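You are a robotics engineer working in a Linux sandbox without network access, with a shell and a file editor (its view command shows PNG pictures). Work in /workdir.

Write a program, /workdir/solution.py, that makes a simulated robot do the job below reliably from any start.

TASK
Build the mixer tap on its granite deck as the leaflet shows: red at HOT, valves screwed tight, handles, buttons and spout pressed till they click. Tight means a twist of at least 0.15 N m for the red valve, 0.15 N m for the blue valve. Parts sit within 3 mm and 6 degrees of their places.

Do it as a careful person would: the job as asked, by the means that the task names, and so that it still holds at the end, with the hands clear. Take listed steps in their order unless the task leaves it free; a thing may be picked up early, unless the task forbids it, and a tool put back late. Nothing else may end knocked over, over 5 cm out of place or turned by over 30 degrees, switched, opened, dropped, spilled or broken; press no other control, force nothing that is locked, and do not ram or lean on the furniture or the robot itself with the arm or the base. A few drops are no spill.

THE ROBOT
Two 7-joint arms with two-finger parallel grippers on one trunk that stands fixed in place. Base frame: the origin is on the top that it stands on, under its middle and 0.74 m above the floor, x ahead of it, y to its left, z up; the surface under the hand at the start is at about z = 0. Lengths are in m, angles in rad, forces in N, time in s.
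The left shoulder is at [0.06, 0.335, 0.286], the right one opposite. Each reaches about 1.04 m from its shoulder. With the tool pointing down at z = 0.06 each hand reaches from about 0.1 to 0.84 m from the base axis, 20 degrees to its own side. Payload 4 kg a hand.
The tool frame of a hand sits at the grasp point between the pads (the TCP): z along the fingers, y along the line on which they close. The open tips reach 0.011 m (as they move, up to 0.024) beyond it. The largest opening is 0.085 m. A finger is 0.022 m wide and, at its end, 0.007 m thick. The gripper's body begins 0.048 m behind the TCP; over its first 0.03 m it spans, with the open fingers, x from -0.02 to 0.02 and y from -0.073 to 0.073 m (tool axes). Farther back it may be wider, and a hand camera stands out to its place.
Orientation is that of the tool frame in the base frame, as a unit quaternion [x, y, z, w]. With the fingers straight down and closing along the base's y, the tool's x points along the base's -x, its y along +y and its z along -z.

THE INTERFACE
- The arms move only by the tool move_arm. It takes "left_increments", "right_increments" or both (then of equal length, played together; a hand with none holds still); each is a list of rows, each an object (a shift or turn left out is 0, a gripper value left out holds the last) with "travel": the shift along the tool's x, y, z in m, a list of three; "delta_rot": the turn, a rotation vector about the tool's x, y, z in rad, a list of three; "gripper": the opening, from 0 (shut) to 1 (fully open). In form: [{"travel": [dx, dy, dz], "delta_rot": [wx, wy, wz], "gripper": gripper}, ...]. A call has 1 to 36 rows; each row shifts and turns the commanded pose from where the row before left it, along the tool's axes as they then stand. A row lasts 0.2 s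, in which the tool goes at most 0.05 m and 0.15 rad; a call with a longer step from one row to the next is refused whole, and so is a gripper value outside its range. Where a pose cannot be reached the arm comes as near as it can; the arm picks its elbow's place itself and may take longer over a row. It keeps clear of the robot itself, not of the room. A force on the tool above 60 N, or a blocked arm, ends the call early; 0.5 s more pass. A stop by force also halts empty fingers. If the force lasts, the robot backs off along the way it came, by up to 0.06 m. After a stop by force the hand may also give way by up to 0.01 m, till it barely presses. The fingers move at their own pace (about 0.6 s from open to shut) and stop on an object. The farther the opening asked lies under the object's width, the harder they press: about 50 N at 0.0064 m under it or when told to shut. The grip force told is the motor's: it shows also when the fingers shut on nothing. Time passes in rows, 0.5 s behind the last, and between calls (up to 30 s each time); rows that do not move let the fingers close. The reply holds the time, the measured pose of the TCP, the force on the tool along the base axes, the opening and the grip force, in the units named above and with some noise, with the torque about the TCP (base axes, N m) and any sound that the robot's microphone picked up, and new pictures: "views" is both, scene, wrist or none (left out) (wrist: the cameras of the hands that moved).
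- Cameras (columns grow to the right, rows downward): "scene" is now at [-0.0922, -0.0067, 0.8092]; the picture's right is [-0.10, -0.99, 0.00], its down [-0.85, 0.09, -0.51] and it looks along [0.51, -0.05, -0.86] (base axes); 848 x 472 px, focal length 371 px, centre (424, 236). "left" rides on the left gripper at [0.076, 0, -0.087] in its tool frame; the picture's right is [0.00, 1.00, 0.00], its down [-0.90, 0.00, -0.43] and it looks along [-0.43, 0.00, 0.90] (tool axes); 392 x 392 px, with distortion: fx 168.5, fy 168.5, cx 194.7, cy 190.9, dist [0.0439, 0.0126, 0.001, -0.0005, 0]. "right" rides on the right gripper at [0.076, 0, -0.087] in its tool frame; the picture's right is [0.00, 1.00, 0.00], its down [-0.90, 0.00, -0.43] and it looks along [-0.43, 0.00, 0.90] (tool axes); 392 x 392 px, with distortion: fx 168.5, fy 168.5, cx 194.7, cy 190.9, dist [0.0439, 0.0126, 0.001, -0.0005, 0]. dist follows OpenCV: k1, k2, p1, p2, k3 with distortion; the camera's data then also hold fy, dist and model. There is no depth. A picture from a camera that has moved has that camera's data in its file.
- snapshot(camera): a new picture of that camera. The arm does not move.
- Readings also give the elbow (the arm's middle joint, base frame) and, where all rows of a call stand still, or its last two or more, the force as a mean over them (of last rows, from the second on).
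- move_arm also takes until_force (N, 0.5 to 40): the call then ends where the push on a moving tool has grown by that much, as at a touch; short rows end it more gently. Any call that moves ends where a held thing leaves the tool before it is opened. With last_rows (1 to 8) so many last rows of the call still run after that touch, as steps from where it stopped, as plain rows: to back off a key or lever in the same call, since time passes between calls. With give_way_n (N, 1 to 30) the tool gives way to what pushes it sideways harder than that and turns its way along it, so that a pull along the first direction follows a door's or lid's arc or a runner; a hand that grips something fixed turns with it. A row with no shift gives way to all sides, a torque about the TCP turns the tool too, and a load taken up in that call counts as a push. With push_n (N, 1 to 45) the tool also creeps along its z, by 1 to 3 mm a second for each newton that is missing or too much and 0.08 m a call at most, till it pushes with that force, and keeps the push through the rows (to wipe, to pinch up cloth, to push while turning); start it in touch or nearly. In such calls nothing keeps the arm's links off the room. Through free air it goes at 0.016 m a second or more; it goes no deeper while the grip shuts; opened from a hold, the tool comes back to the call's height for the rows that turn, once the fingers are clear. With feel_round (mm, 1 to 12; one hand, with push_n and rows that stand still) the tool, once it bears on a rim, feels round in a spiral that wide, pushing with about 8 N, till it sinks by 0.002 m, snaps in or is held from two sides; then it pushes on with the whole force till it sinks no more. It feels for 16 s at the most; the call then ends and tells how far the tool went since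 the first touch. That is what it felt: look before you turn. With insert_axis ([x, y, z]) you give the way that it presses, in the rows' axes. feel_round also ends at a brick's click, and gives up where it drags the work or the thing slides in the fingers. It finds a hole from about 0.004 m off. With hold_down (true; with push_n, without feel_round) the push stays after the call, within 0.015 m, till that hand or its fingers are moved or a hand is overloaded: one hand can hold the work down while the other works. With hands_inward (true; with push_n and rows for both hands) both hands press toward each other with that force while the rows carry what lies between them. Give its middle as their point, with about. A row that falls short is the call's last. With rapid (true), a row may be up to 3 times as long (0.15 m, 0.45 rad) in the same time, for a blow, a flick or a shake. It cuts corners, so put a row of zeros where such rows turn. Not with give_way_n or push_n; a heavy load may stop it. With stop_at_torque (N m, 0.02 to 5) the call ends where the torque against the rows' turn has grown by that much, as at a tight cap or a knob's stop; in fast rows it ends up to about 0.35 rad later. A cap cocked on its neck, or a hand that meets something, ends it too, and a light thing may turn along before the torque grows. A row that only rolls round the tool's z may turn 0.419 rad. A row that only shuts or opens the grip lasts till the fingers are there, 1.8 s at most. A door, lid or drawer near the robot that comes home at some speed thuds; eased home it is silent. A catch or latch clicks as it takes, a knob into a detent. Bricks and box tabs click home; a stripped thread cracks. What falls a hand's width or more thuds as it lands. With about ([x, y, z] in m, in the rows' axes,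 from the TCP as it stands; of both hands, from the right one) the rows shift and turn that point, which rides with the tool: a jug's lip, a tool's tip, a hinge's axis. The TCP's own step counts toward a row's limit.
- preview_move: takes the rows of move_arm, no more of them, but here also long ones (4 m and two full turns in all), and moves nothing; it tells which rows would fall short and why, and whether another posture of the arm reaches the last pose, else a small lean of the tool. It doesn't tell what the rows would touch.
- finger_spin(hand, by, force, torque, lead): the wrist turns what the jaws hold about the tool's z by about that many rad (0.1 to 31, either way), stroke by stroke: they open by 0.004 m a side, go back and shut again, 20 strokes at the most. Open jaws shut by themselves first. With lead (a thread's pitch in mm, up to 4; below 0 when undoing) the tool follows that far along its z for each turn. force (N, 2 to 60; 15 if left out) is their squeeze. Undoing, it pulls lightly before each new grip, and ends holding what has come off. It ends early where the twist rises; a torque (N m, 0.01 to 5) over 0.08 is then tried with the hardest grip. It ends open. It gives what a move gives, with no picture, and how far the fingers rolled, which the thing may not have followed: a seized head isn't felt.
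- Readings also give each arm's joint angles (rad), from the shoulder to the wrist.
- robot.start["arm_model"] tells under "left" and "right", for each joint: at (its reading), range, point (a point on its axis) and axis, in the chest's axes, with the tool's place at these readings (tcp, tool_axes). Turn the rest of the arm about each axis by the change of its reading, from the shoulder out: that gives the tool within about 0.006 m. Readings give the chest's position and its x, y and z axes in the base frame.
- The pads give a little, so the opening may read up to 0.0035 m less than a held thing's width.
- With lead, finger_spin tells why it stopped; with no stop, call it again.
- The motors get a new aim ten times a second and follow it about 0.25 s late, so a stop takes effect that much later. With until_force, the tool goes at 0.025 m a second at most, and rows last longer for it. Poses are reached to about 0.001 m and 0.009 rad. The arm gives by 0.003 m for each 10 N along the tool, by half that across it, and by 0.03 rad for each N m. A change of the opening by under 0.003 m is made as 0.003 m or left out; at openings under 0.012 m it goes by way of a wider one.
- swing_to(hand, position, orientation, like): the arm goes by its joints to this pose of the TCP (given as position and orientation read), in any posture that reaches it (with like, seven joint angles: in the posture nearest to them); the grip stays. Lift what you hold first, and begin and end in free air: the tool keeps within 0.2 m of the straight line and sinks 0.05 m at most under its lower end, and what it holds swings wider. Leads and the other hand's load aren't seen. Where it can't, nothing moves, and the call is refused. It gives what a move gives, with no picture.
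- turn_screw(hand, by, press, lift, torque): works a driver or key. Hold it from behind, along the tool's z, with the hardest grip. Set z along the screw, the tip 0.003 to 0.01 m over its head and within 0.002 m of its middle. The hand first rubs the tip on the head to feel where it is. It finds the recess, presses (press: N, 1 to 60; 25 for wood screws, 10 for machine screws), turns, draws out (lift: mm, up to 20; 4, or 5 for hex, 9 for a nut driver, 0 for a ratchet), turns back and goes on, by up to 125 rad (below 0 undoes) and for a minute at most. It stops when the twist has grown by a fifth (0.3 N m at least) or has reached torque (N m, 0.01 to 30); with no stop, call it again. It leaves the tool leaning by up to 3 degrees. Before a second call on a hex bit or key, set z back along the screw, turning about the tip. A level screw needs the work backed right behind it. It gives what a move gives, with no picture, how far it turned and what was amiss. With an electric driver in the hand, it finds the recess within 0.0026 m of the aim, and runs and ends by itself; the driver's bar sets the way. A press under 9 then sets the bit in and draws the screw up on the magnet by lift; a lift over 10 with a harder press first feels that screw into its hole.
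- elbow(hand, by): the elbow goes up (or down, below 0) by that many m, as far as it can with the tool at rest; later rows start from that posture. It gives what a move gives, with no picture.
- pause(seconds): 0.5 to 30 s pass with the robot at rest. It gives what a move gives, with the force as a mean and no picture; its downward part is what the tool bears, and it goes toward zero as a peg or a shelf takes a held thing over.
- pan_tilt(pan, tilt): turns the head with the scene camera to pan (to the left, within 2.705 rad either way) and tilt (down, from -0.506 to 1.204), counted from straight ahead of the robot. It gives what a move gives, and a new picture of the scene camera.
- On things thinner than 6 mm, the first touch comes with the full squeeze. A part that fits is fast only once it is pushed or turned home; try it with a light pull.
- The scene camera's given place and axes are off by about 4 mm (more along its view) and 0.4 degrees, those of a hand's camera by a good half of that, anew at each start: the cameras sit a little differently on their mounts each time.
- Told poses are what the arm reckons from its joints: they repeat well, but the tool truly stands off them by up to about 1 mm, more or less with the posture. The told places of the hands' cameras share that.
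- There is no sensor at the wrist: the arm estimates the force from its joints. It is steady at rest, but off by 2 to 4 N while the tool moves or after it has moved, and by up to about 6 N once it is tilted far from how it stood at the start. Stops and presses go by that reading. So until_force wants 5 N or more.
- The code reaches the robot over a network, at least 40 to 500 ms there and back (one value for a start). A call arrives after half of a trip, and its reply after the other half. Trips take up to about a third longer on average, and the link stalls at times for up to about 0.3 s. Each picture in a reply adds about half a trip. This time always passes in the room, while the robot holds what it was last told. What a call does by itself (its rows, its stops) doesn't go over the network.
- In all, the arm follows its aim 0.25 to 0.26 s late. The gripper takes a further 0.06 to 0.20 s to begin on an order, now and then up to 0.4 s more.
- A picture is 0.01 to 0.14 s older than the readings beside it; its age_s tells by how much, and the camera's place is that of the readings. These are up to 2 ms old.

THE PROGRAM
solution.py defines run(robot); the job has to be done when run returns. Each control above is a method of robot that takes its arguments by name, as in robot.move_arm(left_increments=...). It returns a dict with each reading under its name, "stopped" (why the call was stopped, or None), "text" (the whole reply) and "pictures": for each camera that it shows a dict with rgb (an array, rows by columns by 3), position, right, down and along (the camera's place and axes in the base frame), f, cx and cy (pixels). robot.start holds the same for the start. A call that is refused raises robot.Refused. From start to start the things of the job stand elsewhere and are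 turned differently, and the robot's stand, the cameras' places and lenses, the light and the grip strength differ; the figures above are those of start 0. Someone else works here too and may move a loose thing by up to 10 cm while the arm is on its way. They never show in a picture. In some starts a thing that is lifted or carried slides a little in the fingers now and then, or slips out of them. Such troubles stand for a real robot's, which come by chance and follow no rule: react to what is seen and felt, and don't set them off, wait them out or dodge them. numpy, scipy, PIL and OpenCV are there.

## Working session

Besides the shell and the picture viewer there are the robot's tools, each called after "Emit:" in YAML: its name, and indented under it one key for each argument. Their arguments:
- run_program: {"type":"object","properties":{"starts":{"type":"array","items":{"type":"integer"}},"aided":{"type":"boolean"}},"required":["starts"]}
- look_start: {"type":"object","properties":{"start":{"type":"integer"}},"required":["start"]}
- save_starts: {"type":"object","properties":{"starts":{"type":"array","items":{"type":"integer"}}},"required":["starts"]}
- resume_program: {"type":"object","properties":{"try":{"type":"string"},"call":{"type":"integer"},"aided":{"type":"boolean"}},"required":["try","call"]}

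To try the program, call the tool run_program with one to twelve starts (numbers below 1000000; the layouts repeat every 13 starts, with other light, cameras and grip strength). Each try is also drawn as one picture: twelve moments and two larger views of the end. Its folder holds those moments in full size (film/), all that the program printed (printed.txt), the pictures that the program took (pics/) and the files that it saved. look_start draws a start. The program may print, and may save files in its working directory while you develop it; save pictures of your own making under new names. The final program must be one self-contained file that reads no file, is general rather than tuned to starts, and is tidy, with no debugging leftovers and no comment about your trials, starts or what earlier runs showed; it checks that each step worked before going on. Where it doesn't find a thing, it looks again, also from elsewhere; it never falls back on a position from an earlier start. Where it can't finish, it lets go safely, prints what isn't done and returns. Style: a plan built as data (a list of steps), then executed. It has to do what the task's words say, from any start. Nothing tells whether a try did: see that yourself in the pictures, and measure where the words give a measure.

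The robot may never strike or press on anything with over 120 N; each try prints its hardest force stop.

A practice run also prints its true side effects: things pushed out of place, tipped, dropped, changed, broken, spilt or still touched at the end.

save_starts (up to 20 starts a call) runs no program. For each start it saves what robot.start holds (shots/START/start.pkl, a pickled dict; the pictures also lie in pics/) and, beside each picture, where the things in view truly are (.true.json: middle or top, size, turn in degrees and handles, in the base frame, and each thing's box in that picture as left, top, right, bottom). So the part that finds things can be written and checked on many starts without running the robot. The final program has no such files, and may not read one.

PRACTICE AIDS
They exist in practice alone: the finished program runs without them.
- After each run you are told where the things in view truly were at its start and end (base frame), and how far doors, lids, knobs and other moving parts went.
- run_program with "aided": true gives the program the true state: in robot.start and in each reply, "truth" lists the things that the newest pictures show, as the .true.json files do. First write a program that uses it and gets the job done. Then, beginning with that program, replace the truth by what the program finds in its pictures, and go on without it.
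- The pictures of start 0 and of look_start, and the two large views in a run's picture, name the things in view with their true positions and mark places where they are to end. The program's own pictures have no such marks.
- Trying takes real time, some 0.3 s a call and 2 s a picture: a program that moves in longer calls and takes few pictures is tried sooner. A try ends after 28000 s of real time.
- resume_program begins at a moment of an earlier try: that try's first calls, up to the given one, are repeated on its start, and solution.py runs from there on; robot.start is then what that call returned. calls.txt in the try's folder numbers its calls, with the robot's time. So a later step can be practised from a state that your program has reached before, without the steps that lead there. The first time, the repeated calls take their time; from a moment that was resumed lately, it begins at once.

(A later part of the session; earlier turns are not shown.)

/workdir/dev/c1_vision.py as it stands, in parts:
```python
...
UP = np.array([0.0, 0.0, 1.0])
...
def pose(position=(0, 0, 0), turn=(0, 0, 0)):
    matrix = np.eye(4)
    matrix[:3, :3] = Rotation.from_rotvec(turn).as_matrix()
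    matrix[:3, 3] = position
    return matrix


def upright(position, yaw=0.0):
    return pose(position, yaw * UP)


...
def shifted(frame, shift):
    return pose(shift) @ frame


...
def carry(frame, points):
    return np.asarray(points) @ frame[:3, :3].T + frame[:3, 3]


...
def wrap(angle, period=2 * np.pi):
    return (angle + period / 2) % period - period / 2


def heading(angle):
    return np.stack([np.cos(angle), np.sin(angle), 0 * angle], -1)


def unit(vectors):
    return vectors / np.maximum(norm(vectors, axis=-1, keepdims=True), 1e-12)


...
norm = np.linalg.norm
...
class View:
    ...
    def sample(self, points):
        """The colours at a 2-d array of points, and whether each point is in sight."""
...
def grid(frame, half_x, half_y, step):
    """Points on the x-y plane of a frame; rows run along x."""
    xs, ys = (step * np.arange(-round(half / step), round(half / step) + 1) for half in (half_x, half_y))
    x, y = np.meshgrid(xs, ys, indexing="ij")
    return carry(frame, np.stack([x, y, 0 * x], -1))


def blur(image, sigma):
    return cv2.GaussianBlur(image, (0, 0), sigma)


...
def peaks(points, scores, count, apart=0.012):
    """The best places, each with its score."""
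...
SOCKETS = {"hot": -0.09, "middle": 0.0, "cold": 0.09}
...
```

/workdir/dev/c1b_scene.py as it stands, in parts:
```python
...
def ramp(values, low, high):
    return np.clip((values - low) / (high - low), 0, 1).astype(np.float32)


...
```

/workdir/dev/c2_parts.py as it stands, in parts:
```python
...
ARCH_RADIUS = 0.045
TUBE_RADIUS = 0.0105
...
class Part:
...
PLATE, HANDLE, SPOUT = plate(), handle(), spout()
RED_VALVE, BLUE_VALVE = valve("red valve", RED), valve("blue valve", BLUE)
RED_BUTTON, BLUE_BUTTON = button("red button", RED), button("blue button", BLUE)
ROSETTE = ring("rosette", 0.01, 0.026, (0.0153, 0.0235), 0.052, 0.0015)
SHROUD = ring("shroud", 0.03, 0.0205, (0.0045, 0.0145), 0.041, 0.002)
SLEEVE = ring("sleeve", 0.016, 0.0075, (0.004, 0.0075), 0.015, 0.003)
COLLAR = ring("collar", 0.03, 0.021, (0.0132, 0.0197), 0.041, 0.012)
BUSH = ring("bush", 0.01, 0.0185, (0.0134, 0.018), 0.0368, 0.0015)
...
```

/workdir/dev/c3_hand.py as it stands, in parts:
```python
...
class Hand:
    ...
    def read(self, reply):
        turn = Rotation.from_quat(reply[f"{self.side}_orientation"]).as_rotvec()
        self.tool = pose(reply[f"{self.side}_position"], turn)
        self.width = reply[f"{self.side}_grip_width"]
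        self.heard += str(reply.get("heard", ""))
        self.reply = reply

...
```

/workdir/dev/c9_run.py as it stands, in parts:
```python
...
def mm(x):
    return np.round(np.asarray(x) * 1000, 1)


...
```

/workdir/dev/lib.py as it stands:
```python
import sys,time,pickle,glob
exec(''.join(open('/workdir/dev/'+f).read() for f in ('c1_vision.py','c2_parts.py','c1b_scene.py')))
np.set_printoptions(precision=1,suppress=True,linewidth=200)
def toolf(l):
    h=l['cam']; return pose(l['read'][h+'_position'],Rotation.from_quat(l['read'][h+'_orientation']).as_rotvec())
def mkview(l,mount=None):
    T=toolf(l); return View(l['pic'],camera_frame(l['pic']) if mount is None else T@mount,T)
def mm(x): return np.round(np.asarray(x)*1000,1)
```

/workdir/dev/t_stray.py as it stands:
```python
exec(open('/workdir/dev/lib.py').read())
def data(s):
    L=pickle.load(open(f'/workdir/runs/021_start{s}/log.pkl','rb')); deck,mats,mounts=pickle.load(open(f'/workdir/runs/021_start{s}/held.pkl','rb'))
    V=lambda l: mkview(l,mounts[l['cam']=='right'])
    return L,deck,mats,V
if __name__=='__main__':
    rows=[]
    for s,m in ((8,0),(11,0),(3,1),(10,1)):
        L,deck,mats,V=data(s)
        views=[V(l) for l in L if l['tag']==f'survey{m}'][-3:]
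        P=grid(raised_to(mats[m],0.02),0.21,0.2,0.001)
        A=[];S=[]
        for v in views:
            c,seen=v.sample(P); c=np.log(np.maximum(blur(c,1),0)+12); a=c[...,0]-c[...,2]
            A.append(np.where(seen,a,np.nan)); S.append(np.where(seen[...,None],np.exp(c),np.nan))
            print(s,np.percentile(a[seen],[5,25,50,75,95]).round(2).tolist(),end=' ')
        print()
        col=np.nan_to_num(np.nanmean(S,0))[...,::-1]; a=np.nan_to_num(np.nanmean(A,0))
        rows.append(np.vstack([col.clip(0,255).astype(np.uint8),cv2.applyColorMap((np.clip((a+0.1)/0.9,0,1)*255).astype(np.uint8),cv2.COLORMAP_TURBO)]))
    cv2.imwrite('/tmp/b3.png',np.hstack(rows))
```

View /tmp/b3.png

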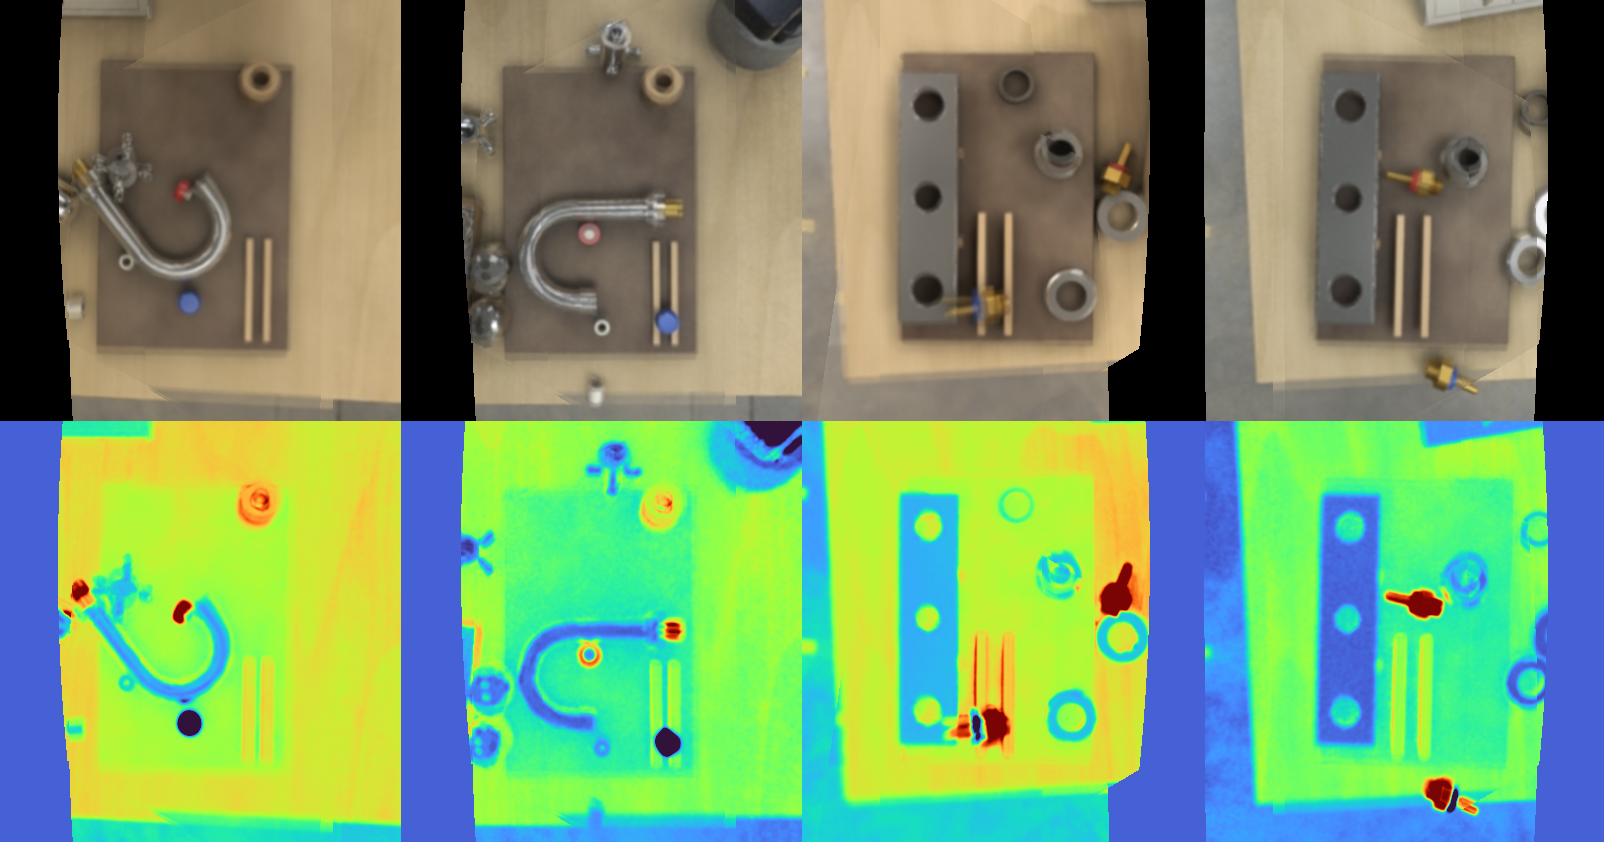

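```bash
cd /workdir; cat > dev/c2b_stray.py <<'EOF'


# ----------------------------------------------------------------------------------------------
# Parts that have fallen or been moved: their looks, drawn in each pose that they may rest in,
# are compared with what stands out in colour from the bench and the mats.
# ----------------------------------------------------------------------------------------------

PLAIN, YELLOW, REDDISH, BLUISH, CHROME = range(5)
SIGHT_LEVEL = 0.02


def lathe(profile, finish, frame=np.eye(4), sweep=2 * np.pi):
    """Points, normals and finish of the surface that a line of (radius, z), in mm, sweeps about the frame's z."""
    rows = []
    for start, end in zip(np.divide(profile, 1000), np.divide(profile[1:], 1000)):
        outward, upward = unit(end - start)[::-1] * (1, -1)
        for radius, z in np.linspace(start, end, int(norm(end - start) / 0.0008) + 2):
            around = heading(np.linspace(0, sweep, int(radius * sweep / 0.0008) + 2))
            normals = (around * outward + upward * UP) @ frame[:3, :3].T
            rows.append(np.column_stack([carry(frame, around * radius + z * UP), normals, 0 * normals[:, 0] + finish]))
    return np.vstack(rows)


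def valve_looks(colour):
    return [lathe([(0, 0), (8.5, 0), (8.5, 8), (13.3, 8), (13.3, 22.5), (10.7, 22.5)], YELLOW),
            lathe([(10.7, 22.5), (10.7, 28), (3.8, 28)], colour), lathe([(3.8, 28), (3.8, 56), (0, 56)], YELLOW)]


def button_looks(colour):
    return [lathe([(0, 0), (5, 0), (5, 5)], PLAIN), lathe([(5, 5), (10.7, 5), (10.7, 14), (8, 15.5), (0, 15.5)], colour)]


def handle_looks():
    spoke = [(3.3, 13), (3.3, 19), (5.5, 22), (5.5, 26), (3, 29), (0, 29)]
    return [lathe([(0, 20), (8.5, 20), (8.5, 0), (13.3, 0), (13.3, 33), (6, 33), (6, 28), (0, 28)], CHROME),
            *(lathe(spoke, CHROME, pose((0, 0, 0.028), heading(i * np.pi / 2) * np.pi / 2)) for i in range(4))]


def spout_looks():
    tube = heading(np.linspace(0, 2 * np.pi, 13))[:, :2] * TUBE_RADIUS + (ARCH_RADIUS, 0)
    return [lathe([(0, 0), (8.7, 0), (8.7, 19)], YELLOW),
            lathe([(8.7, 19), (17.5, 19), (17.5, 29), (14, 34), (10.5, 34), (10.5, 104)], CHROME),
            lathe(tube * 1000, CHROME, pose((ARCH_RADIUS, 0, 0.104), (np.pi / 2, 0, 0)), np.pi),
            lathe([(0, 83), (11.3, 83), (11.3, 104)], CHROME, pose((2 * ARCH_RADIUS, 0, 0)))]


def plate_looks():
    top = grid(pose((0, 0, 0.01)), 0.028, 0.122, 0.0008).reshape(-1, 3)
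    top = top[np.all([np.hypot(top[:, 0], top[:, 1] - y) > 0.0145 for y in SOCKETS.values()], 0)]
    return [np.column_stack([face, np.tile([*UP, CHROME], (len(top), 1))]) for face in (top, top[:1] * (1, 1, 0) + 0 * top)]


def rests(*tilts, spins=(0,)):
    """Turns that tilt a part by so many degrees toward all sides."""
    return [upright((0, 0, 0), yaw) @ pose(turn=(0, tilt, 0)) @ upright((0, 0, 0), spin)
            for tilt in np.radians(tilts) for spin in np.radians(spins)
            for yaw in np.linspace(0, 2 * np.pi, round(24 * np.sin(tilt)) or 1, endpoint=False)]


LOOKS = {
    PLATE: (plate_looks(), rests(0, spins=range(0, 180, 4))),
    RED_VALVE: (valve_looks(REDDISH), rests(0, 22, 70, 90, 110)),
    BLUE_VALVE: (valve_looks(BLUISH), rests(0, 22, 70, 90, 110)),
    RED_BUTTON: (button_looks(REDDISH), rests(0, 45, 90, 135, 180)),
    BLUE_BUTTON: (button_looks(BLUISH), rests(0, 45, 90, 135, 180)),
    ROSETTE: ([lathe([(15.3, 0), (26, 0), (26, 7), (23.5, 10), (15.3, 10), (15.3, 0)], CHROME)], rests(0, 15)),
    SHROUD: ([lathe([(15.3, 0), (20.5, 0), (20.5, 26), (14.5, 30), (4.5, 30), (4.5, 26), (15.3, 26), (15.3, 0)], CHROME)],
             rests(0, 20, 90, 160, 180)),
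    SLEEVE: ([lathe([(4, 0), (7.5, 0), (7.5, 16), (4, 16), (4, 0)], PLAIN)], rests(0, 90)),
    HANDLE: (handle_looks(), rests(0, 15, 165, 180, spins=range(0, 90, 15)) + rests(72, spins=[45])),
    COLLAR: ([lathe([(13.2, 0), (24, 0), (24, 5), (20.5, 9), (20.5, 30), (13.2, 30), (13.2, 0)], CHROME)],
             rests(0, 20, 90, 160, 180)),
    BUSH: ([lathe([(13.4, 0), (18.5, 0), (18.5, 10), (13.4, 10), (13.4, 0)], PLAIN)], rests(0, 20)),
    SPOUT: (spout_looks(), rests(93, spins=(90, -90))),
}
LOOKS = {kind: (np.vstack(pieces), turns) for kind, (pieces, turns) in LOOKS.items()}


def standing_out(view, points):
    """How far the colour at a grid of points is plain, yellow, reddish or bluish, and not that of wood."""
    def chroma(colours):
        red, green, blue = np.moveaxis(np.log(np.maximum(colours, 0) + 12), -1, 0)
        return red - blue, green - (red + blue) / 2

    colours, seen = view.sample(points)
    warm, green = chroma(colours)
    warm = warm - np.percentile(chroma(blur(view.rgb, 2)[20:210:4, ::4])[0], 70)
    hot, cold, red = ramp(warm, 0.15, 0.35), ramp(warm, -0.45, -0.7), ramp(green, -0.05, -0.2)
    return np.dstack([ramp(warm, -0.09, -0.19) - cold, hot * (1 - red), hot * red, cold]) * seen[..., None], seen


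def drawing(surface, frame, sight, step):
    """What `standing_out` would give on a level grid for a part at `frame`, seen along `sight`."""
    points, normals, finish = carry(frame, surface[:, :3]), surface[:, 3:6] @ frame[:3, :3].T, surface[:, 6].astype(int)
    mirrored = sight[2] - 2 * (normals @ sight) * normals[:, 2]
    colours = np.eye(5, 4, dtype=np.float32)[finish]
    colours[:, PLAIN] += (finish == CHROME) * ramp(mirrored, -0.3, 0.1)
    cells = np.round((points - points[:, 2:] * sight / sight[2])[:, :2] / step).astype(int)
    size = abs(cells).max(0) + round(0.008 / step)
    image = np.zeros((*(2 * size + 1), 4), np.float32)
    order = np.argsort(points[:, 2])
    image[tuple((cells[order] + size).T)] = colours[order]
    return blur(image, 0.0008 / step)


def shape_guesses(views, area, half, kind, levels, step, turns=None):
    """For each pose that a part may rest in: its best places in an area, scored up to 1."""
    surface, resting = LOOKS[kind]
    area = pose((*area[:2, 3], area[2, 3] + SIGHT_LEVEL))
    points = grid(area, *half, step)
    shown = [standing_out(view, points) for view in views]
    for turn, level in itertools.product(resting if turns is None else turns, levels):
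        body = carry(turn, surface[:, :3])
        frame = shifted(turn, (*-body.mean(0)[:2], level - body[:, 2].min() - area[2, 3]))
        gain = full = 0
        for view, (layers, seen) in zip(views, shown):
            image = drawing(surface, frame, unit(area[:3, 3] - view.eye), step)
            weights = 2 * image - blur(image, 0.004 / step)
            gain += sum(cv2.filter2D(layers[..., i], -1, weights[..., i], borderType=cv2.BORDER_CONSTANT)
                        for i in range(4) if image[..., i].any())
            gain -= seen * np.sum(weights * image) / 2
            full += np.sum(weights * image) / 2
        for point, score in peaks(points, gain, 3, 0.03):
            yield score, Part(kind, shifted(frame, point), score / full)
EOF
cat > dev/t_stray2.py <<'EOF'
__name__='x'
exec(open('/workdir/dev/t_stray.py').read()); exec(open('/workdir/dev/c2b_stray.py').read())
KINDS={k.name:k for k in LOOKS}
def kind_of(name): return next(k for n,k in KINDS.items() if name.endswith(n))
def tilt(f): return round(np.degrees(np.arccos(np.clip(f[2,2],-1,1))))
def mid(p): return carry(p.frame,(0.042 if p.kind is SPOUT else 0,0,p.kind.height/2))
for s in (8,11):
    L,deck,mats,V=data(s)
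    for tag in dict.fromkeys(l['tag'] for l in L if l['tag'].startswith('close')):
        ls=[l for l in L if l['tag']==tag and l['cam']!='scene']
        c=np.array(eval(tag[tag.index('['):])); t=next(t for l in ls for t in l['read']['truth'] if t['centre']==c.tolist())
        k=kind_of(t['name']); t0=time.time()
        h=0.11 if k is SPOUT else 0.05
        G=sorted(shape_guesses([V(l) for l in ls],pose((c[0]+0.004,c[1]-0.003,0)),(h,h),k,(0,0.009),0.001),key=lambda g:-g[0])
        G=[g for g in G if norm(mid(g[1])[:2]-c[:2])<0.025]
        g,p=G[0]; a=p.frame[:3,2]
        other=next((q for q in G if q[1].frame[:3,2]@a<0.5),(0,p))
        print(s,k.name,'true',t['tilt'],t['yaw'],'got',tilt(p.frame),round(np.degrees(wrap(np.arctan2(a[1],a[0])-np.radians(t['yaw']-90),np.pi))),mm(mid(p)-c),round(p.score,2),'2nd',tilt(other[1].frame),round(other[0]/g,2),round(time.time()-t0,1))
EOF
python3 dev/t_stray2.py
```

```text
8 red valve true 90 68.0 got 90 7 [-0.  -1.1  1.3] 0.72 2nd 90 0.33 1.3
8 blue valve true 90 163.0 got 90 2 [ 0.1 -0.   1.3] 0.56 2nd 70 -0.0 1.2
8 collar true 157 132.0 got 160 48 [-1.  -0.6 -0.9] 0.93 2nd 0 0.62 0.7
8 shroud true 90 151.0 got 90 -1 [-3.5 -5.1 -0.5] 1.07 2nd 90 0.96 0.6
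8 sleeve true 90 7.0 got 0 83 [-0.1  1.   1. ] 0.64 2nd 90 0.87 0.2
8 red button true 90 -26.0 got 90 -4 [-1.6  0.7 -0.3] 0.77 2nd 90 0.56 0.6
11 red valve true 25 140.0 got 22 50 [-2.5  0.1 -5.9] 0.83 2nd 90 0.13 1.2
11 collar true 90 46.0 got 90 -1 [ 0. -1.  4.] 0.98 2nd 90 0.88 0.6
11 cross handle true 180 -91.0 got 0 1 [ 0.9  1.  -0.3] 0.89 2nd 180 0.99 1.6
11 cross handle true 169 -49.0 got 15 19 [1.4 3.8 0.6] 0.85 2nd 180 0.95 1.5
11 shroud true 17 94.0 got 20 -49 [-2.3  0.3  1.1] 0.68 2nd 90 0.92 0.6
11 red button true 180 120.0 got 180 -30 [-0.9  0.  -0.5] 0.82 2nd 0 0.53 0.6Traceback (most recent call last):
  File "/workdir/dev/t_stray2.py", line 16, in <module>
    g,p=G[0]; a=p.frame[:3,2]
        ~^^^
IndexError: list index out of range
```

```bash
cd /workdir && ls dev && cat dev/mk.sh && wc -l dev/c*.py dev/spy.py && cat dev/c4_job.py
```

```text
base.py
c1_vision.py
c1b_scene.py
c2_parts.py
c2b_stray.py
c3_hand.py
c4_job.py
c4_job_old.py
c9_run.py
cal0.py
crop.py
crop2.py
e1.py
e2.py
e3.py
e4.py
e5.py
geo.py
geo2.py
geo3.py
lib.py
mk.sh
notes.py
odd.py
p1.py
p2.py
p3.py
p4.py
show.py
spy.py
t_arm.py
t_cal.py
t_find.py
t_nut.py
t_scene.py
t_sp2.py
t_sp3.py
t_spout.py
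t_stray.py
t_stray2.py
t_top.py
t_watch.py
t_watch2.py
t_watch3.py
x1.py
x2.py
#!/bin/bash
# mk.sh until
cd /workdir; cat dev/c1_vision.py dev/c2_parts.py dev/c1b_scene.py dev/c3_hand.py dev/c4_job.py dev/spy.py dev/c9_run.py $2 > solution.py; echo "UNTIL = ${1:-16}" >> solution.py; python3 -c "import solution"
   429 dev/c1_vision.py
    67 dev/c1b_scene.py
   168 dev/c2_parts.py
   124 dev/c2b_stray.py
   192 dev/c3_hand.py
   490 dev/c4_job.py
   405 dev/c4_job_old.py
   106 dev/c9_run.py
    69 dev/cal0.py
    17 dev/crop.py
    16 dev/crop2.py
    46 dev/spy.py
  2129 total


# ----------------------------------------------------------------------------------------------
# The plan, in the leaflet's order. Heights are those of a part's foot over the granite.
# ----------------------------------------------------------------------------------------------

@dataclass(eq=False)
class Step:
    kind: Kind
    socket: str
    entry: float  # where it meets what it goes on or into
    caught: float  # under which it can only be on its way there
    seat: float  # where it ends
    finish: str = "lay"
    proud: float = 0.0  # how far over its seat it stands before it is screwed or pressed home

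    def __str__(self):
        return f"{self.kind.name} ({self.socket})"

    def frame(self, deck, height, turn=0.0):
        return deck @ upright((0, SOCKETS[self.socket], height), turn)


PLAN = [
    Step(PLATE, "middle", 0.05, 0.022, 0.0),
    Step(RED_VALVE, "hot", 0.027, 0.0245, 0.015, "screw", 0.007),
    Step(BLUE_VALVE, "cold", 0.027, 0.0245, 0.015, "screw", 0.007),
    Step(ROSETTE, "hot", 0.071, 0.022, 0.01),
    Step(ROSETTE, "cold", 0.071, 0.022, 0.01),
    Step(SHROUD, "hot", 0.071, 0.034, 0.02),
    Step(SHROUD, "cold", 0.071, 0.034, 0.02),
    Step(SLEEVE, "hot", 0.071, 0.063, 0.05),
    Step(SLEEVE, "cold", 0.071, 0.063, 0.05),
    Step(HANDLE, "hot", 0.071, 0.058, 0.05, "click", 0.0015),
    Step(HANDLE, "cold", 0.071, 0.058, 0.05, "click", 0.0015),
    Step(RED_BUTTON, "hot", 0.084, 0.081, 0.077, "click", 0.0015),
    Step(BLUE_BUTTON, "cold", 0.084, 0.081, 0.077, "click", 0.0015),
    Step(COLLAR, "middle", 0.05, 0.018, 0.01),
    Step(BUSH, "middle", 0.05, 0.045, 0.04),
    Step(SPOUT, "middle", 0.05, 0.042, 0.031, "click", 0.002),
]

THREAD_PITCH = 0.00175
TIGHT = 0.5  # N m
STROKE = 4 * np.pi / 3
HOVER = 0.01
GRIP_LEANS = (0, 0.08, -0.08, 0.16, -0.16, 0.25, -0.25, 0.35, -0.35)
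SURVEY_HALF = (0.19, 0.14)
SURVEY_SPOTS = ((0.09, -0.03), (-0.02, 0.04), (-0.07, -0.04))
DECK_COLUMNS = ([(x, y, 0, 0.026) for x in np.linspace(-0.06, 0.06, 4) for y in np.linspace(-0.12, 0.12, 7)]
                + [(0, y, 0.027 if y else 0.05, 0.0145) for y in SOCKETS.values()])
LEAFLET_COLUMNS = [(-0.21, y, 0.27, 0.03) for y in np.linspace(-0.21, 0.21, 12)]


class Setback(Exception):
    """Something went otherwise than planned; the step may be tried again."""


@dataclass
class Load:
    """A part in the fingers."""
    part: Part
    held: np.ndarray  # its frame in the tool frame
    seen: np.ndarray  # the same, as the camera first saw it there


class Job:
    def __init__(self, robot):
        self.robot = robot
        self.hands = [Hand(robot, side) for side in ("left", "right")]
        self.hand = self.load = self.deck = self.speckle = self.mats = None
        self.loose, self.done = [], []

    # ---- The room

    def head_view(self, pan=0.0):
        self.use(None)
        picture = self.robot.pan_tilt(pan=pan, tilt=0.95)["pictures"]["scene"]
        return View(picture, camera_frame(picture))

    def overview(self):
        for pan in (0.0, -0.3, 0.3):
            view = self.head_view(pan)
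            deck = find_deck(view)
            mats = None if deck is None else find_mats(view, deck)
            if mats:
                return deck, mats
        raise Setback("the deck and the mats are not in sight")

    def columns(self, but=None):
        """All that a hand has to keep clear of."""
        cold, hot = (mat[:3, 3] for mat in self.mats)
        row = upright((cold + hot) / 2, np.arctan2(*(cold - hot)[:2] * (-1, 1)))
        fitted = [Part(step.kind, step.frame(self.deck, step.seat)) for step in self.done]
        return np.vstack([carry_columns(self.deck, DECK_COLUMNS), carry_columns(row, LEAFLET_COLUMNS)]
                         + [part.columns for part in self.loose + fitted if part is not but])

    def around(self, step):
        """The columns that stand up round a socket."""
        columns = self.columns()
        apart = norm(columns[:, :2] - step.frame(self.deck, 0)[:2, 3], axis=1)
        return columns[(apart > 0.01) & (columns[:, 2] > self.deck[2, 3] + 0.012)]

    def outline(self, width=FULL_WIDTH, kind=None, held=None):
        if self.load:
            width, kind, held = self.hand.width, self.load.part.kind, self.load.held
        feet = [] if kind is None else [carry_columns(held, np.multiply(kind.bulk, (1, 1, 0, 1)))]
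        return np.vstack([hand_outline(width), *feet])

    # ---- Moving about

    def use(self, hand):
        """Work with one hand, the other parked. A hand's camera is calibrated when it is first needed."""
        if self.hand not in (None, hand):
            self.hand.park()
        self.hand = hand
        if hand and not hand.calibrated:
            self.learn_deck()

    def hand_for(self, *frames):
        def strain(hand):
            spans = [norm(frame[:2, 3] - hand.shoulder[:2]) for frame in frames]
            return max(max(spans) - 0.62, 0.3 - min(spans), 0) + 0.05 * (hand is not self.hand)
        return min(self.hands, key=strain)

    def look_from(self, *choices, width=None):
        """A view from the first of these poses that the arm can get to, raised where it has to be."""
        outline, columns = self.outline(), self.columns()
        for tool in choices:
            tool = lifted_clear(self.hand.in_reach(lifted_clear(tool, outline, columns)), outline, columns)
            way = self.hand.route(tool, outline, columns)
            if abs(self.hand.roll(tool)) < ROLL_RANGE and self.hand.can_follow(way):
                return self.hand.look(*way, width=width)
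        raise Setback("the arm can't get to where it has to look from")

    def look_down(self, spot, yaw, z=0.2):
        """A view with the camera over a spot, headed as nearly along `yaw` as the arm allows."""
        yaws = yaw + np.array([0, np.pi, 0.6, -0.6, 1.2, -1.2, 1.8, -1.8])
        return self.look_from(*(tool_down((*(spot + CAMERA_BEHIND * heading(turned))[:2], z), turned) for turned in yaws),
                              width=None if self.load else FULL_WIDTH)

    # ---- The deck

    def learn_deck(self):
        hand = self.hand
        views = []
        for y, z, yaw, tilt in ((0.04, 0.2, 0, (0, 0)), (0.09, 0.08, 0, (0, 0)), (-0.09, 0.08, 0, (0, 0)),
                                (0, 0.08, -0.5, (0, 0)), (0, 0.08, 0.5, (0, 0)), (0, 0.08, 1.5, (0, 0)),
                                (0, 0.095, 0.5, (0.3, 0)), (0, 0.095, 0, (-0.3, 0)), (0, 0.095, 0, (0, 0.3)),
                                (0, 0.095, 0, (0, -0.3))):
            tools = [self.deck @ tool_down((0, y * hand.sign, z), hand.sign * (side + yaw)) @ pose(turn=(*tilt, 0))
                     for side in (np.pi / 2, -np.pi / 2)]
            views.append(self.look_from(*tools, width=FULL_WIDTH))
        found = calibrate(views, hand.mount, self.deck)
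        if found is None:
            raise Setback("the views of the granite don't agree")
        hand.mount, deck = found
        if self.speckle is None:
            fit, speckle = map_deck([view.with_mount(hand.mount) for view in views], deck)
            note("deck", show(fit.frame), round(fit.support, 2))
            if fit.support < 0.35:
                raise Setback("the deck's sockets are not seen")
            self.deck, self.speckle = fit.frame, speckle
        hand.calibrated = True

    def sight_deck(self, view):
        """Set the deck where a view shows it. Tells how far that is from where it was thought to be."""
        for within in (0.006, 0.03):
            seen = register(view, self.deck, self.speckle, within)
            if seen is not None:
                note("deck", show(inverse(self.deck) @ seen))
                before, self.deck = self.deck, raised_to(seen, self.deck[2, 3])
                return norm(carry(before, (0, 0.1, 0)) - carry(self.deck, (0, 0.1, 0)))
        return None

    def seek_deck(self):
        hand = self.hand
        for _ in range(2):
            if self.sight_deck(self.look_down(self.deck[:3, 3], yaw_of(hand.aim), 0.24)) is not None:
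                return
            self.deck = raised_to(self.overview()[0], self.deck[2, 3])
            self.use(hand)
        raise Setback("the deck is not found")

    # ---- Finding the parts

    def missing(self):
        kinds = [step.kind for step in PLAN if step not in self.done]
        for part in self.loose:
            kinds.remove(part.kind)
        return kinds

    def survey(self, area, levels=(None,)):
        self.use(self.hand_for(area, self.deck))
        outward = np.sign(carry(inverse(self.deck), area[:3, 3])[1])
        views = [self.look_down(carry(area, (x, y * outward, 0)), yaw_of(area) + outward * np.pi / 2)
                 for x, y in SURVEY_SPOTS]
        return guess_parts(views, area, SURVEY_HALF, self.missing(), levels)

    def prepare(self):
        self.deck, self.mats = self.overview()
        self.loose += choose_parts(sum(map(self.survey, self.mats), []), self.missing(), self.loose)
        note("found", [(p.kind.name, mm(p.frame[:2, 3]).round().tolist(), round(float(p.score), 2)) for p in self.loose], "missing", [k.name for k in self.missing()])

    def find(self, kind, last_seen):
        """A loose part of a kind, looked for again where none is known."""
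        areas = [upright(last_seen[:3, 3], yaw_of(self.deck) + turn) for turn in (0, np.pi / 2) if last_seen is not None]
        for area in [None] + areas + self.mats:
            if area is not None:
                self.loose += choose_parts(self.survey(area, (None, MAT_TOP, 0.0)), self.missing(), self.loose)
                note("found", [(p.kind.name, mm(p.frame[:3, 3]).round().tolist(), round(float(p.score), 2)) for p in self.loose if p.kind is kind])
            parts = [part for part in self.loose if part.kind is kind]
            if parts:
                return max(parts, key=lambda part: carry(inverse(self.deck), part.frame[:3, 3])[0])
        raise Setback("it is not found")

    def inspect(self, part, grasp):
        """Set a part's frame from close views, ending with the open fingers over it."""
        kind, hand = part.kind, self.hand
        opening = kind.width + 0.016
        if kind is SPOUT:
            middle = carry(part.frame, (ARCH_RADIUS, 0, 0))
            views = [self.look_down(middle + side * part.frame[:3, 1], yaw_of(part.frame) - np.sign(side) * np.pi / 2, 0.19).whole()
                     for side in (-0.07, 0.07)]
            spread, reaches = SPOUT_SPREAD, (0.004, 0.002, 0.0012, 0.0008)
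        else:
            views = [self.look_from(*(raised_to(part.frame @ grasp @ pose((x, y, 0)), 0.1 + part.frame[2, 3])
                                      for x, y in ((-0.06, 0.03), (-0.06, -0.03), (0, 0.05), (0, -0.05))))]
            spread, reaches = (0.005, 0.005, 0.0003, 0, 0, 0.05 if kind.marks else 0), (0.003, 0.002, 0.0012, 0.0008)
        fit = fit_edges(views, part.frame, kind.edges, spread, reaches)
        note("A", show(inverse(part.frame) @ fit.frame), round(fit.support, 2))
        if fit.support < 0.27:
            return False
        part.frame = fit.frame
        hover = shifted(part.frame @ grasp, (kind.height - kind.tips + HOVER) * UP)
        way = hand.route(hover, self.outline(opening), self.columns(but=part))
        views.append(hand.look(*way, width=opening).whole())
        last = fit_edges(views[-1:], part.frame, kind.edges, np.minimum(spread, 0.002))
        fit = fit_edges(views, part.frame, kind.edges, np.minimum(spread, (0.002,) * 3 + (0.02,) * 3))
        note("B", show(inverse(part.frame) @ last.frame), round(last.support, 2), "AB", show(inverse(part.frame) @ fit.frame), round(fit.support, 2))
        part.frame = fit.frame
        return last.support > 0.2

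    # ---- Choosing how to carry a part

    def transfers(self, part, step):
        """Ways to take a part to its place: their cost, the hand, the tool's pose on the part, the part's turn."""
        kind = part.kind
        others, round_socket = self.columns(but=part), self.around(step)
        outline = hand_outline(kind.width + 0.016)

        def cost(hand, tool, columns, lift):
            if not (hand.manages(tool) and hand.manages(shifted(tool, lift * UP))):
                return np.inf
            room = clearance(tool, outline, columns)
            return 0.1 * hand.roll(tool) ** 2 + 80 * max(0.008 - room, 0) + 400 * max(-room, 0)

        for hand, yaw, lean in itertools.product(self.hands, kind.grip_yaws, GRIP_LEANS):
            tips = tool_down((0, 0, kind.tips + 0.011 * abs(lean)), yaw)
            grasp = tips @ pose(turn=(0, lean, 0)) @ pose((0, 0, -tip_depth(kind.width)))
            taking = cost(hand, part.frame @ grasp, others, kind.height - kind.tips + HOVER)
            if taking == np.inf:
                continue
            taking += 4 * abs(lean) + 0.4 * (hand is not self.hand) + 1.0 * (not hand.calibrated)
            turns = np.linspace(0, 2 * np.pi, kind.symmetry or 12, endpoint=False)
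            placing, turn = min((cost(hand, step.frame(self.deck, step.seat, turn) @ grasp, round_socket,
                                      step.entry - step.seat + HOVER) + 0.4 * np.cos(turn + yaw) ** 2, turn)
                                for turn in turns)
            if placing < np.inf:
                yield taking + placing, hand, grasp, turn

    def choose_transfer(self, part, step):
        columns = self.columns(but=part)
        for cost, hand, grasp, turn in sorted(self.transfers(part, step), key=lambda way: way[0])[:40]:
            self.use(hand)
            taken, seated = part.frame @ grasp, step.frame(self.deck, step.seat, turn) @ grasp
            outline = self.outline(part.kind.width, part.kind, inverse(grasp))
            if hand.can_follow(hand.route(taken, self.outline(), columns) + hand.route(seated, outline, columns, taken)):
                note("plan", hand.side, "cost", round(cost, 2), "grasp", round(np.degrees(yaw_of(grasp))), "lean", round(grasp[2, 0], 2), "turn", round(np.degrees(turn)), "room", mm(clearance(taken, hand_outline(part.kind.width + 0.016), columns)))
                return hand, grasp, turn
        raise Setback("no hand can take it to its place")

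    # ---- Handling

    def holds(self):
        return abs(self.hand.width - self.load.part.kind.width) < 0.006

    def in_hand(self, view, kind, held):
        fit = fit_edges([view.whole()], view.tool @ held, kind.edges, (0.002, 0.002, 0.002, 0, 0, 0.02 if kind.marks else 0))
        note("in hand", show(inverse(view.tool @ held) @ fit.frame), round(fit.support, 2), truth_note(self, kind, view.tool @ held))
        return inverse(view.tool) @ fit.frame

    def take(self, part, grasp):
        hand, kind = self.hand, part.kind
        if not (hand.steer(shifted(part.frame @ grasp, 0.004 * UP), step=0.005, until_force=10)
                and hand.steer(part.frame @ grasp)):
            raise Setback("the fingers met something on their way down")
        held = inverse(hand.tool) @ part.frame
        hand.grip(0, views="wrist")
        held = shifted(held, (0, -carry(held, (0, 0, kind.tips + 0.005))[1], 0))
        self.loose.remove(part)
        self.load = Load(part, held, self.in_hand(hand.view(), kind, held))
        if not self.holds():
            raise Setback("the fingers did not close on it")
        hand.rise(0.03)

    def height(self):
        """That of the held part's foot over the granite."""
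        return (self.hand.tool @ self.load.held)[2, 3] - self.deck[2, 3]

    def other_hand(self):
        return next(hand for hand in self.hands if hand is not self.hand)

    def watch_spigot(self, step):
        """Show the spout to the other hand's camera, which sees how it hangs in the fingers."""
        hand, other, load = self.hand, self.other_hand(), self.load
        shown = hand.in_reach(step.frame(self.deck, 0.15) @ inverse(load.held))
        hand.move(*hand.route(shown, self.outline(), self.columns()))
        for aside in (0.45, 0.3, 0.15, 0.6):
            yaw = other.sign * (np.pi / 2 - aside)
            watching = self.deck @ tool_down(0.13 * heading(yaw) + 0.115 * UP, yaw) @ pose(turn=(0, 1.25, 0))
            way = [shifted(watching @ pose((0, 0, -0.05)), 0.1 * UP), watching]
            if other.reaches(watching) and other.can_follow(way):
                break
        else:
            return note("no watch")
        view = other.look(*way, width=FULL_WIDTH)
        other.move(way[0])
        other.park()
        deck, frame = register(view, self.deck, self.speckle), hand.tool @ load.held
        foot = find_spigot(view if deck is None else view.moved(self.deck @ inverse(deck)), frame)
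        note("watch", aside, None if deck is None else show(inverse(self.deck) @ deck), None if foot is None else mm(carry(inverse(frame), foot)), truth_note(self, SPOUT, frame))
        if foot is not None:
            x, _, z = carry(inverse(frame), foot)
            pads = SPOUT.tips + 0.015
            load.held = load.held @ pose((0, 0, z + pads), (0, -x / pads, 0)) @ pose((0, 0, -pads))

    def hover(self, step, turn):
        """Bring the held part over its place, with the deck in sight."""
        hand = self.hand
        for _ in range(4):
            over = step.frame(self.deck, step.entry + HOVER, turn) @ inverse(self.load.held)
            view = hand.look(*hand.route(over, self.outline(), self.columns()))
            if not self.holds():
                raise Setback("it slipped out of the fingers")
            moved = self.sight_deck(view)
            if moved is None:
                self.seek_deck()
            elif moved < 0.004:
                return view
        raise Setback("the deck is not where it is looked for")

    def insert(self, step, turn):
        hand, load = self.hand, self.load

        def at(height):
            return step.frame(self.deck, height, turn) @ inverse(load.held)

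        for _ in range(3):
            self.in_hand(self.hover(step, turn), step.kind, load.held)
            if step.kind is SPOUT:
                self.watch_spigot(step)
                self.hover(step, turn)
            hand.steer(at(step.entry + 0.002), step=0.005)
            hand.steer(at(step.entry + 0.001))
            hand.steer(at(step.seat - 0.004), step=0.004, until_force=6)
            note("foot", mm(self.height()))
            if self.height() > step.caught and step.kind is not SPOUT:
                hand.push(10, 3, feel_round=5)
                note("felt", mm(self.height()))
            if self.height() < step.caught:
                return
            hand.rise(step.entry + HOVER - self.height())
        raise Setback("it does not go into its place")

    def let_go(self):
        kind, self.load = self.load.part.kind, None
        self.hand.grip(FULL_WIDTH if kind is SPOUT else kind.width + 0.014)
        self.hand.rise(kind.height - kind.tips + HOVER + 0.01, still=1, views="wrist")
        return self.hand.view()

    def press(self, step, turn, force):
        """Press on a part in its place with the fingertips. Tells the height at which its foot then stands."""
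        hand, kind = self.hand, step.kind
        opening, level = kind.shoulder
        lean = -0.5 * np.cos(turn) if kind is SPOUT else 0

        def tips_at(height):
            tips = step.frame(self.deck, height + level + 0.01 * abs(lean), turn) @ DOWNWARD
            return tips @ pose(turn=(0, lean, 0)) @ pose((0, 0, -tip_depth(opening)))

        near = tips_at(step.caught + 0.004)
        back = near @ pose((0, 0, -max(kind.height - level, step.entry - step.caught - level, 0) - HOVER))
        hand.move(*hand.route(back, self.outline(), self.columns()), width=opening + 0.03 * (kind is SPOUT))
        hand.move(near, step=0.015)
        hand.grip(opening)
        hand.steer(tips_at(step.seat - 0.004), step=0.003, until_force=6)
        note("touched", mm((hand.tool - tips_at(0))[2, 3]))
        hand.bear(force)
        height = (hand.tool - tips_at(0))[2, 3]
        note("pressed", mm(height))
        hand.move(near, width=opening + 0.03 * (kind is SPOUT))
        hand.move(back, step=0.015)
        return height

    def screw(self, step):
        kind = step.kind
        opening, above = kind.width + 0.016, kind.height - kind.tips + HOVER

        def stroke_start(hand, turned):
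            height = max(step.seat + step.proud - THREAD_PITCH * turned / (2 * np.pi), step.seat)
            tcp = step.frame(self.deck, height + kind.tips + tip_depth(kind.width))[:3, 3]
            return tool_down(tcp, hand.bearing(tcp) + STROKE / 2)

        self.use(min(self.hands, key=lambda hand: (not hand.reaches(stroke_start(hand, 0)), hand is not self.hand)))
        hand, turned = self.hand, 0.0
        over = hand.in_reach(shifted(stroke_start(hand, 0), above * UP))
        hand.move(*hand.route(over, self.outline(), self.columns()), width=opening)
        for _ in range(12):
            start = stroke_start(hand, turned)
            hand.move(*hand.route(start, self.outline(opening), self.around(step)), step=0.015)
            hand.steer(start)
            reply = hand.control("finger_spin", by=STROKE, force=15, torque=TIGHT, lead=THREAD_PITCH * 1000)
            turned += reply["fingers rolled"]
            hand.grip(opening)
            if reply["stopped"]:
                break
        note("turned", round(turned, 1))
        hand.rise(above, still=1, views="wrist")
        return hand.view()

    def check(self, step, view):
        self.sight_deck(view)
        place = step.frame(self.deck, step.seat)
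        fit = fit_edges([view.whole()], place, step.kind.edges, (0.0005, 0.0005, 0.002, 0, 0, 0.05 if step.kind.marks else 0))
        note("check", show(inverse(place) @ fit.frame), round(fit.support, 2), truth_note(self, step.kind, place))

    def fit(self, step):
        last_seen = None
        for _ in range(4):
            part = self.find(step.kind, last_seen)
            hand, grasp, turn = self.choose_transfer(part, step)
            if step.kind is SPOUT and not all(each.calibrated for each in self.hands):
                self.use(next(each for each in self.hands if not each.calibrated))
            self.use(hand)
            if self.inspect(part, grasp):
                break
            last_seen = part.frame
            self.loose.remove(part)
        else:
            raise Setback("it is not seen from close by")
        note("truth", truth_note(self, step.kind, part.frame))
        self.take(part, grasp)
        hand.heard = ""
        self.insert(step, turn)
        if step.finish == "click" and "snap" not in hand.heard:
            hand.bear(26)
            note("foot", mm(self.height()))
        high = self.height() > step.seat + step.proud + 0.002
        facing = yaw_of(hand.tool) - yaw_of(self.deck)
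        view = self.let_go()
        if step.finish == "screw":
            view = self.screw(step)
        elif step.finish == "click":
            for force in (34, 40):
                if "snap" not in hand.heard:
                    self.press(step, facing, force)
        elif high:
            self.press(step, facing, 12)
        self.check(step, view)
        self.done.append(step)

    def put_back(self):
        hand, load = self.hand, self.load
        if self.holds():
            place = load.part.frame @ inverse(load.held)
            hand.move(*hand.route(shifted(place, 0.03 * UP), self.outline(), self.columns()))
            hand.steer(shifted(place, -0.004 * UP), step=0.004, until_force=6)
            self.loose.append(load.part)
        self.let_go()

    def carry_out(self, step):
        for _ in range(2):
            try:
                return self.fit(step)
            except Setback as setback:
                note("SETBACK", setback)
                if self.load:
                    self.put_back()
        raise Setback(f"{step}")
```

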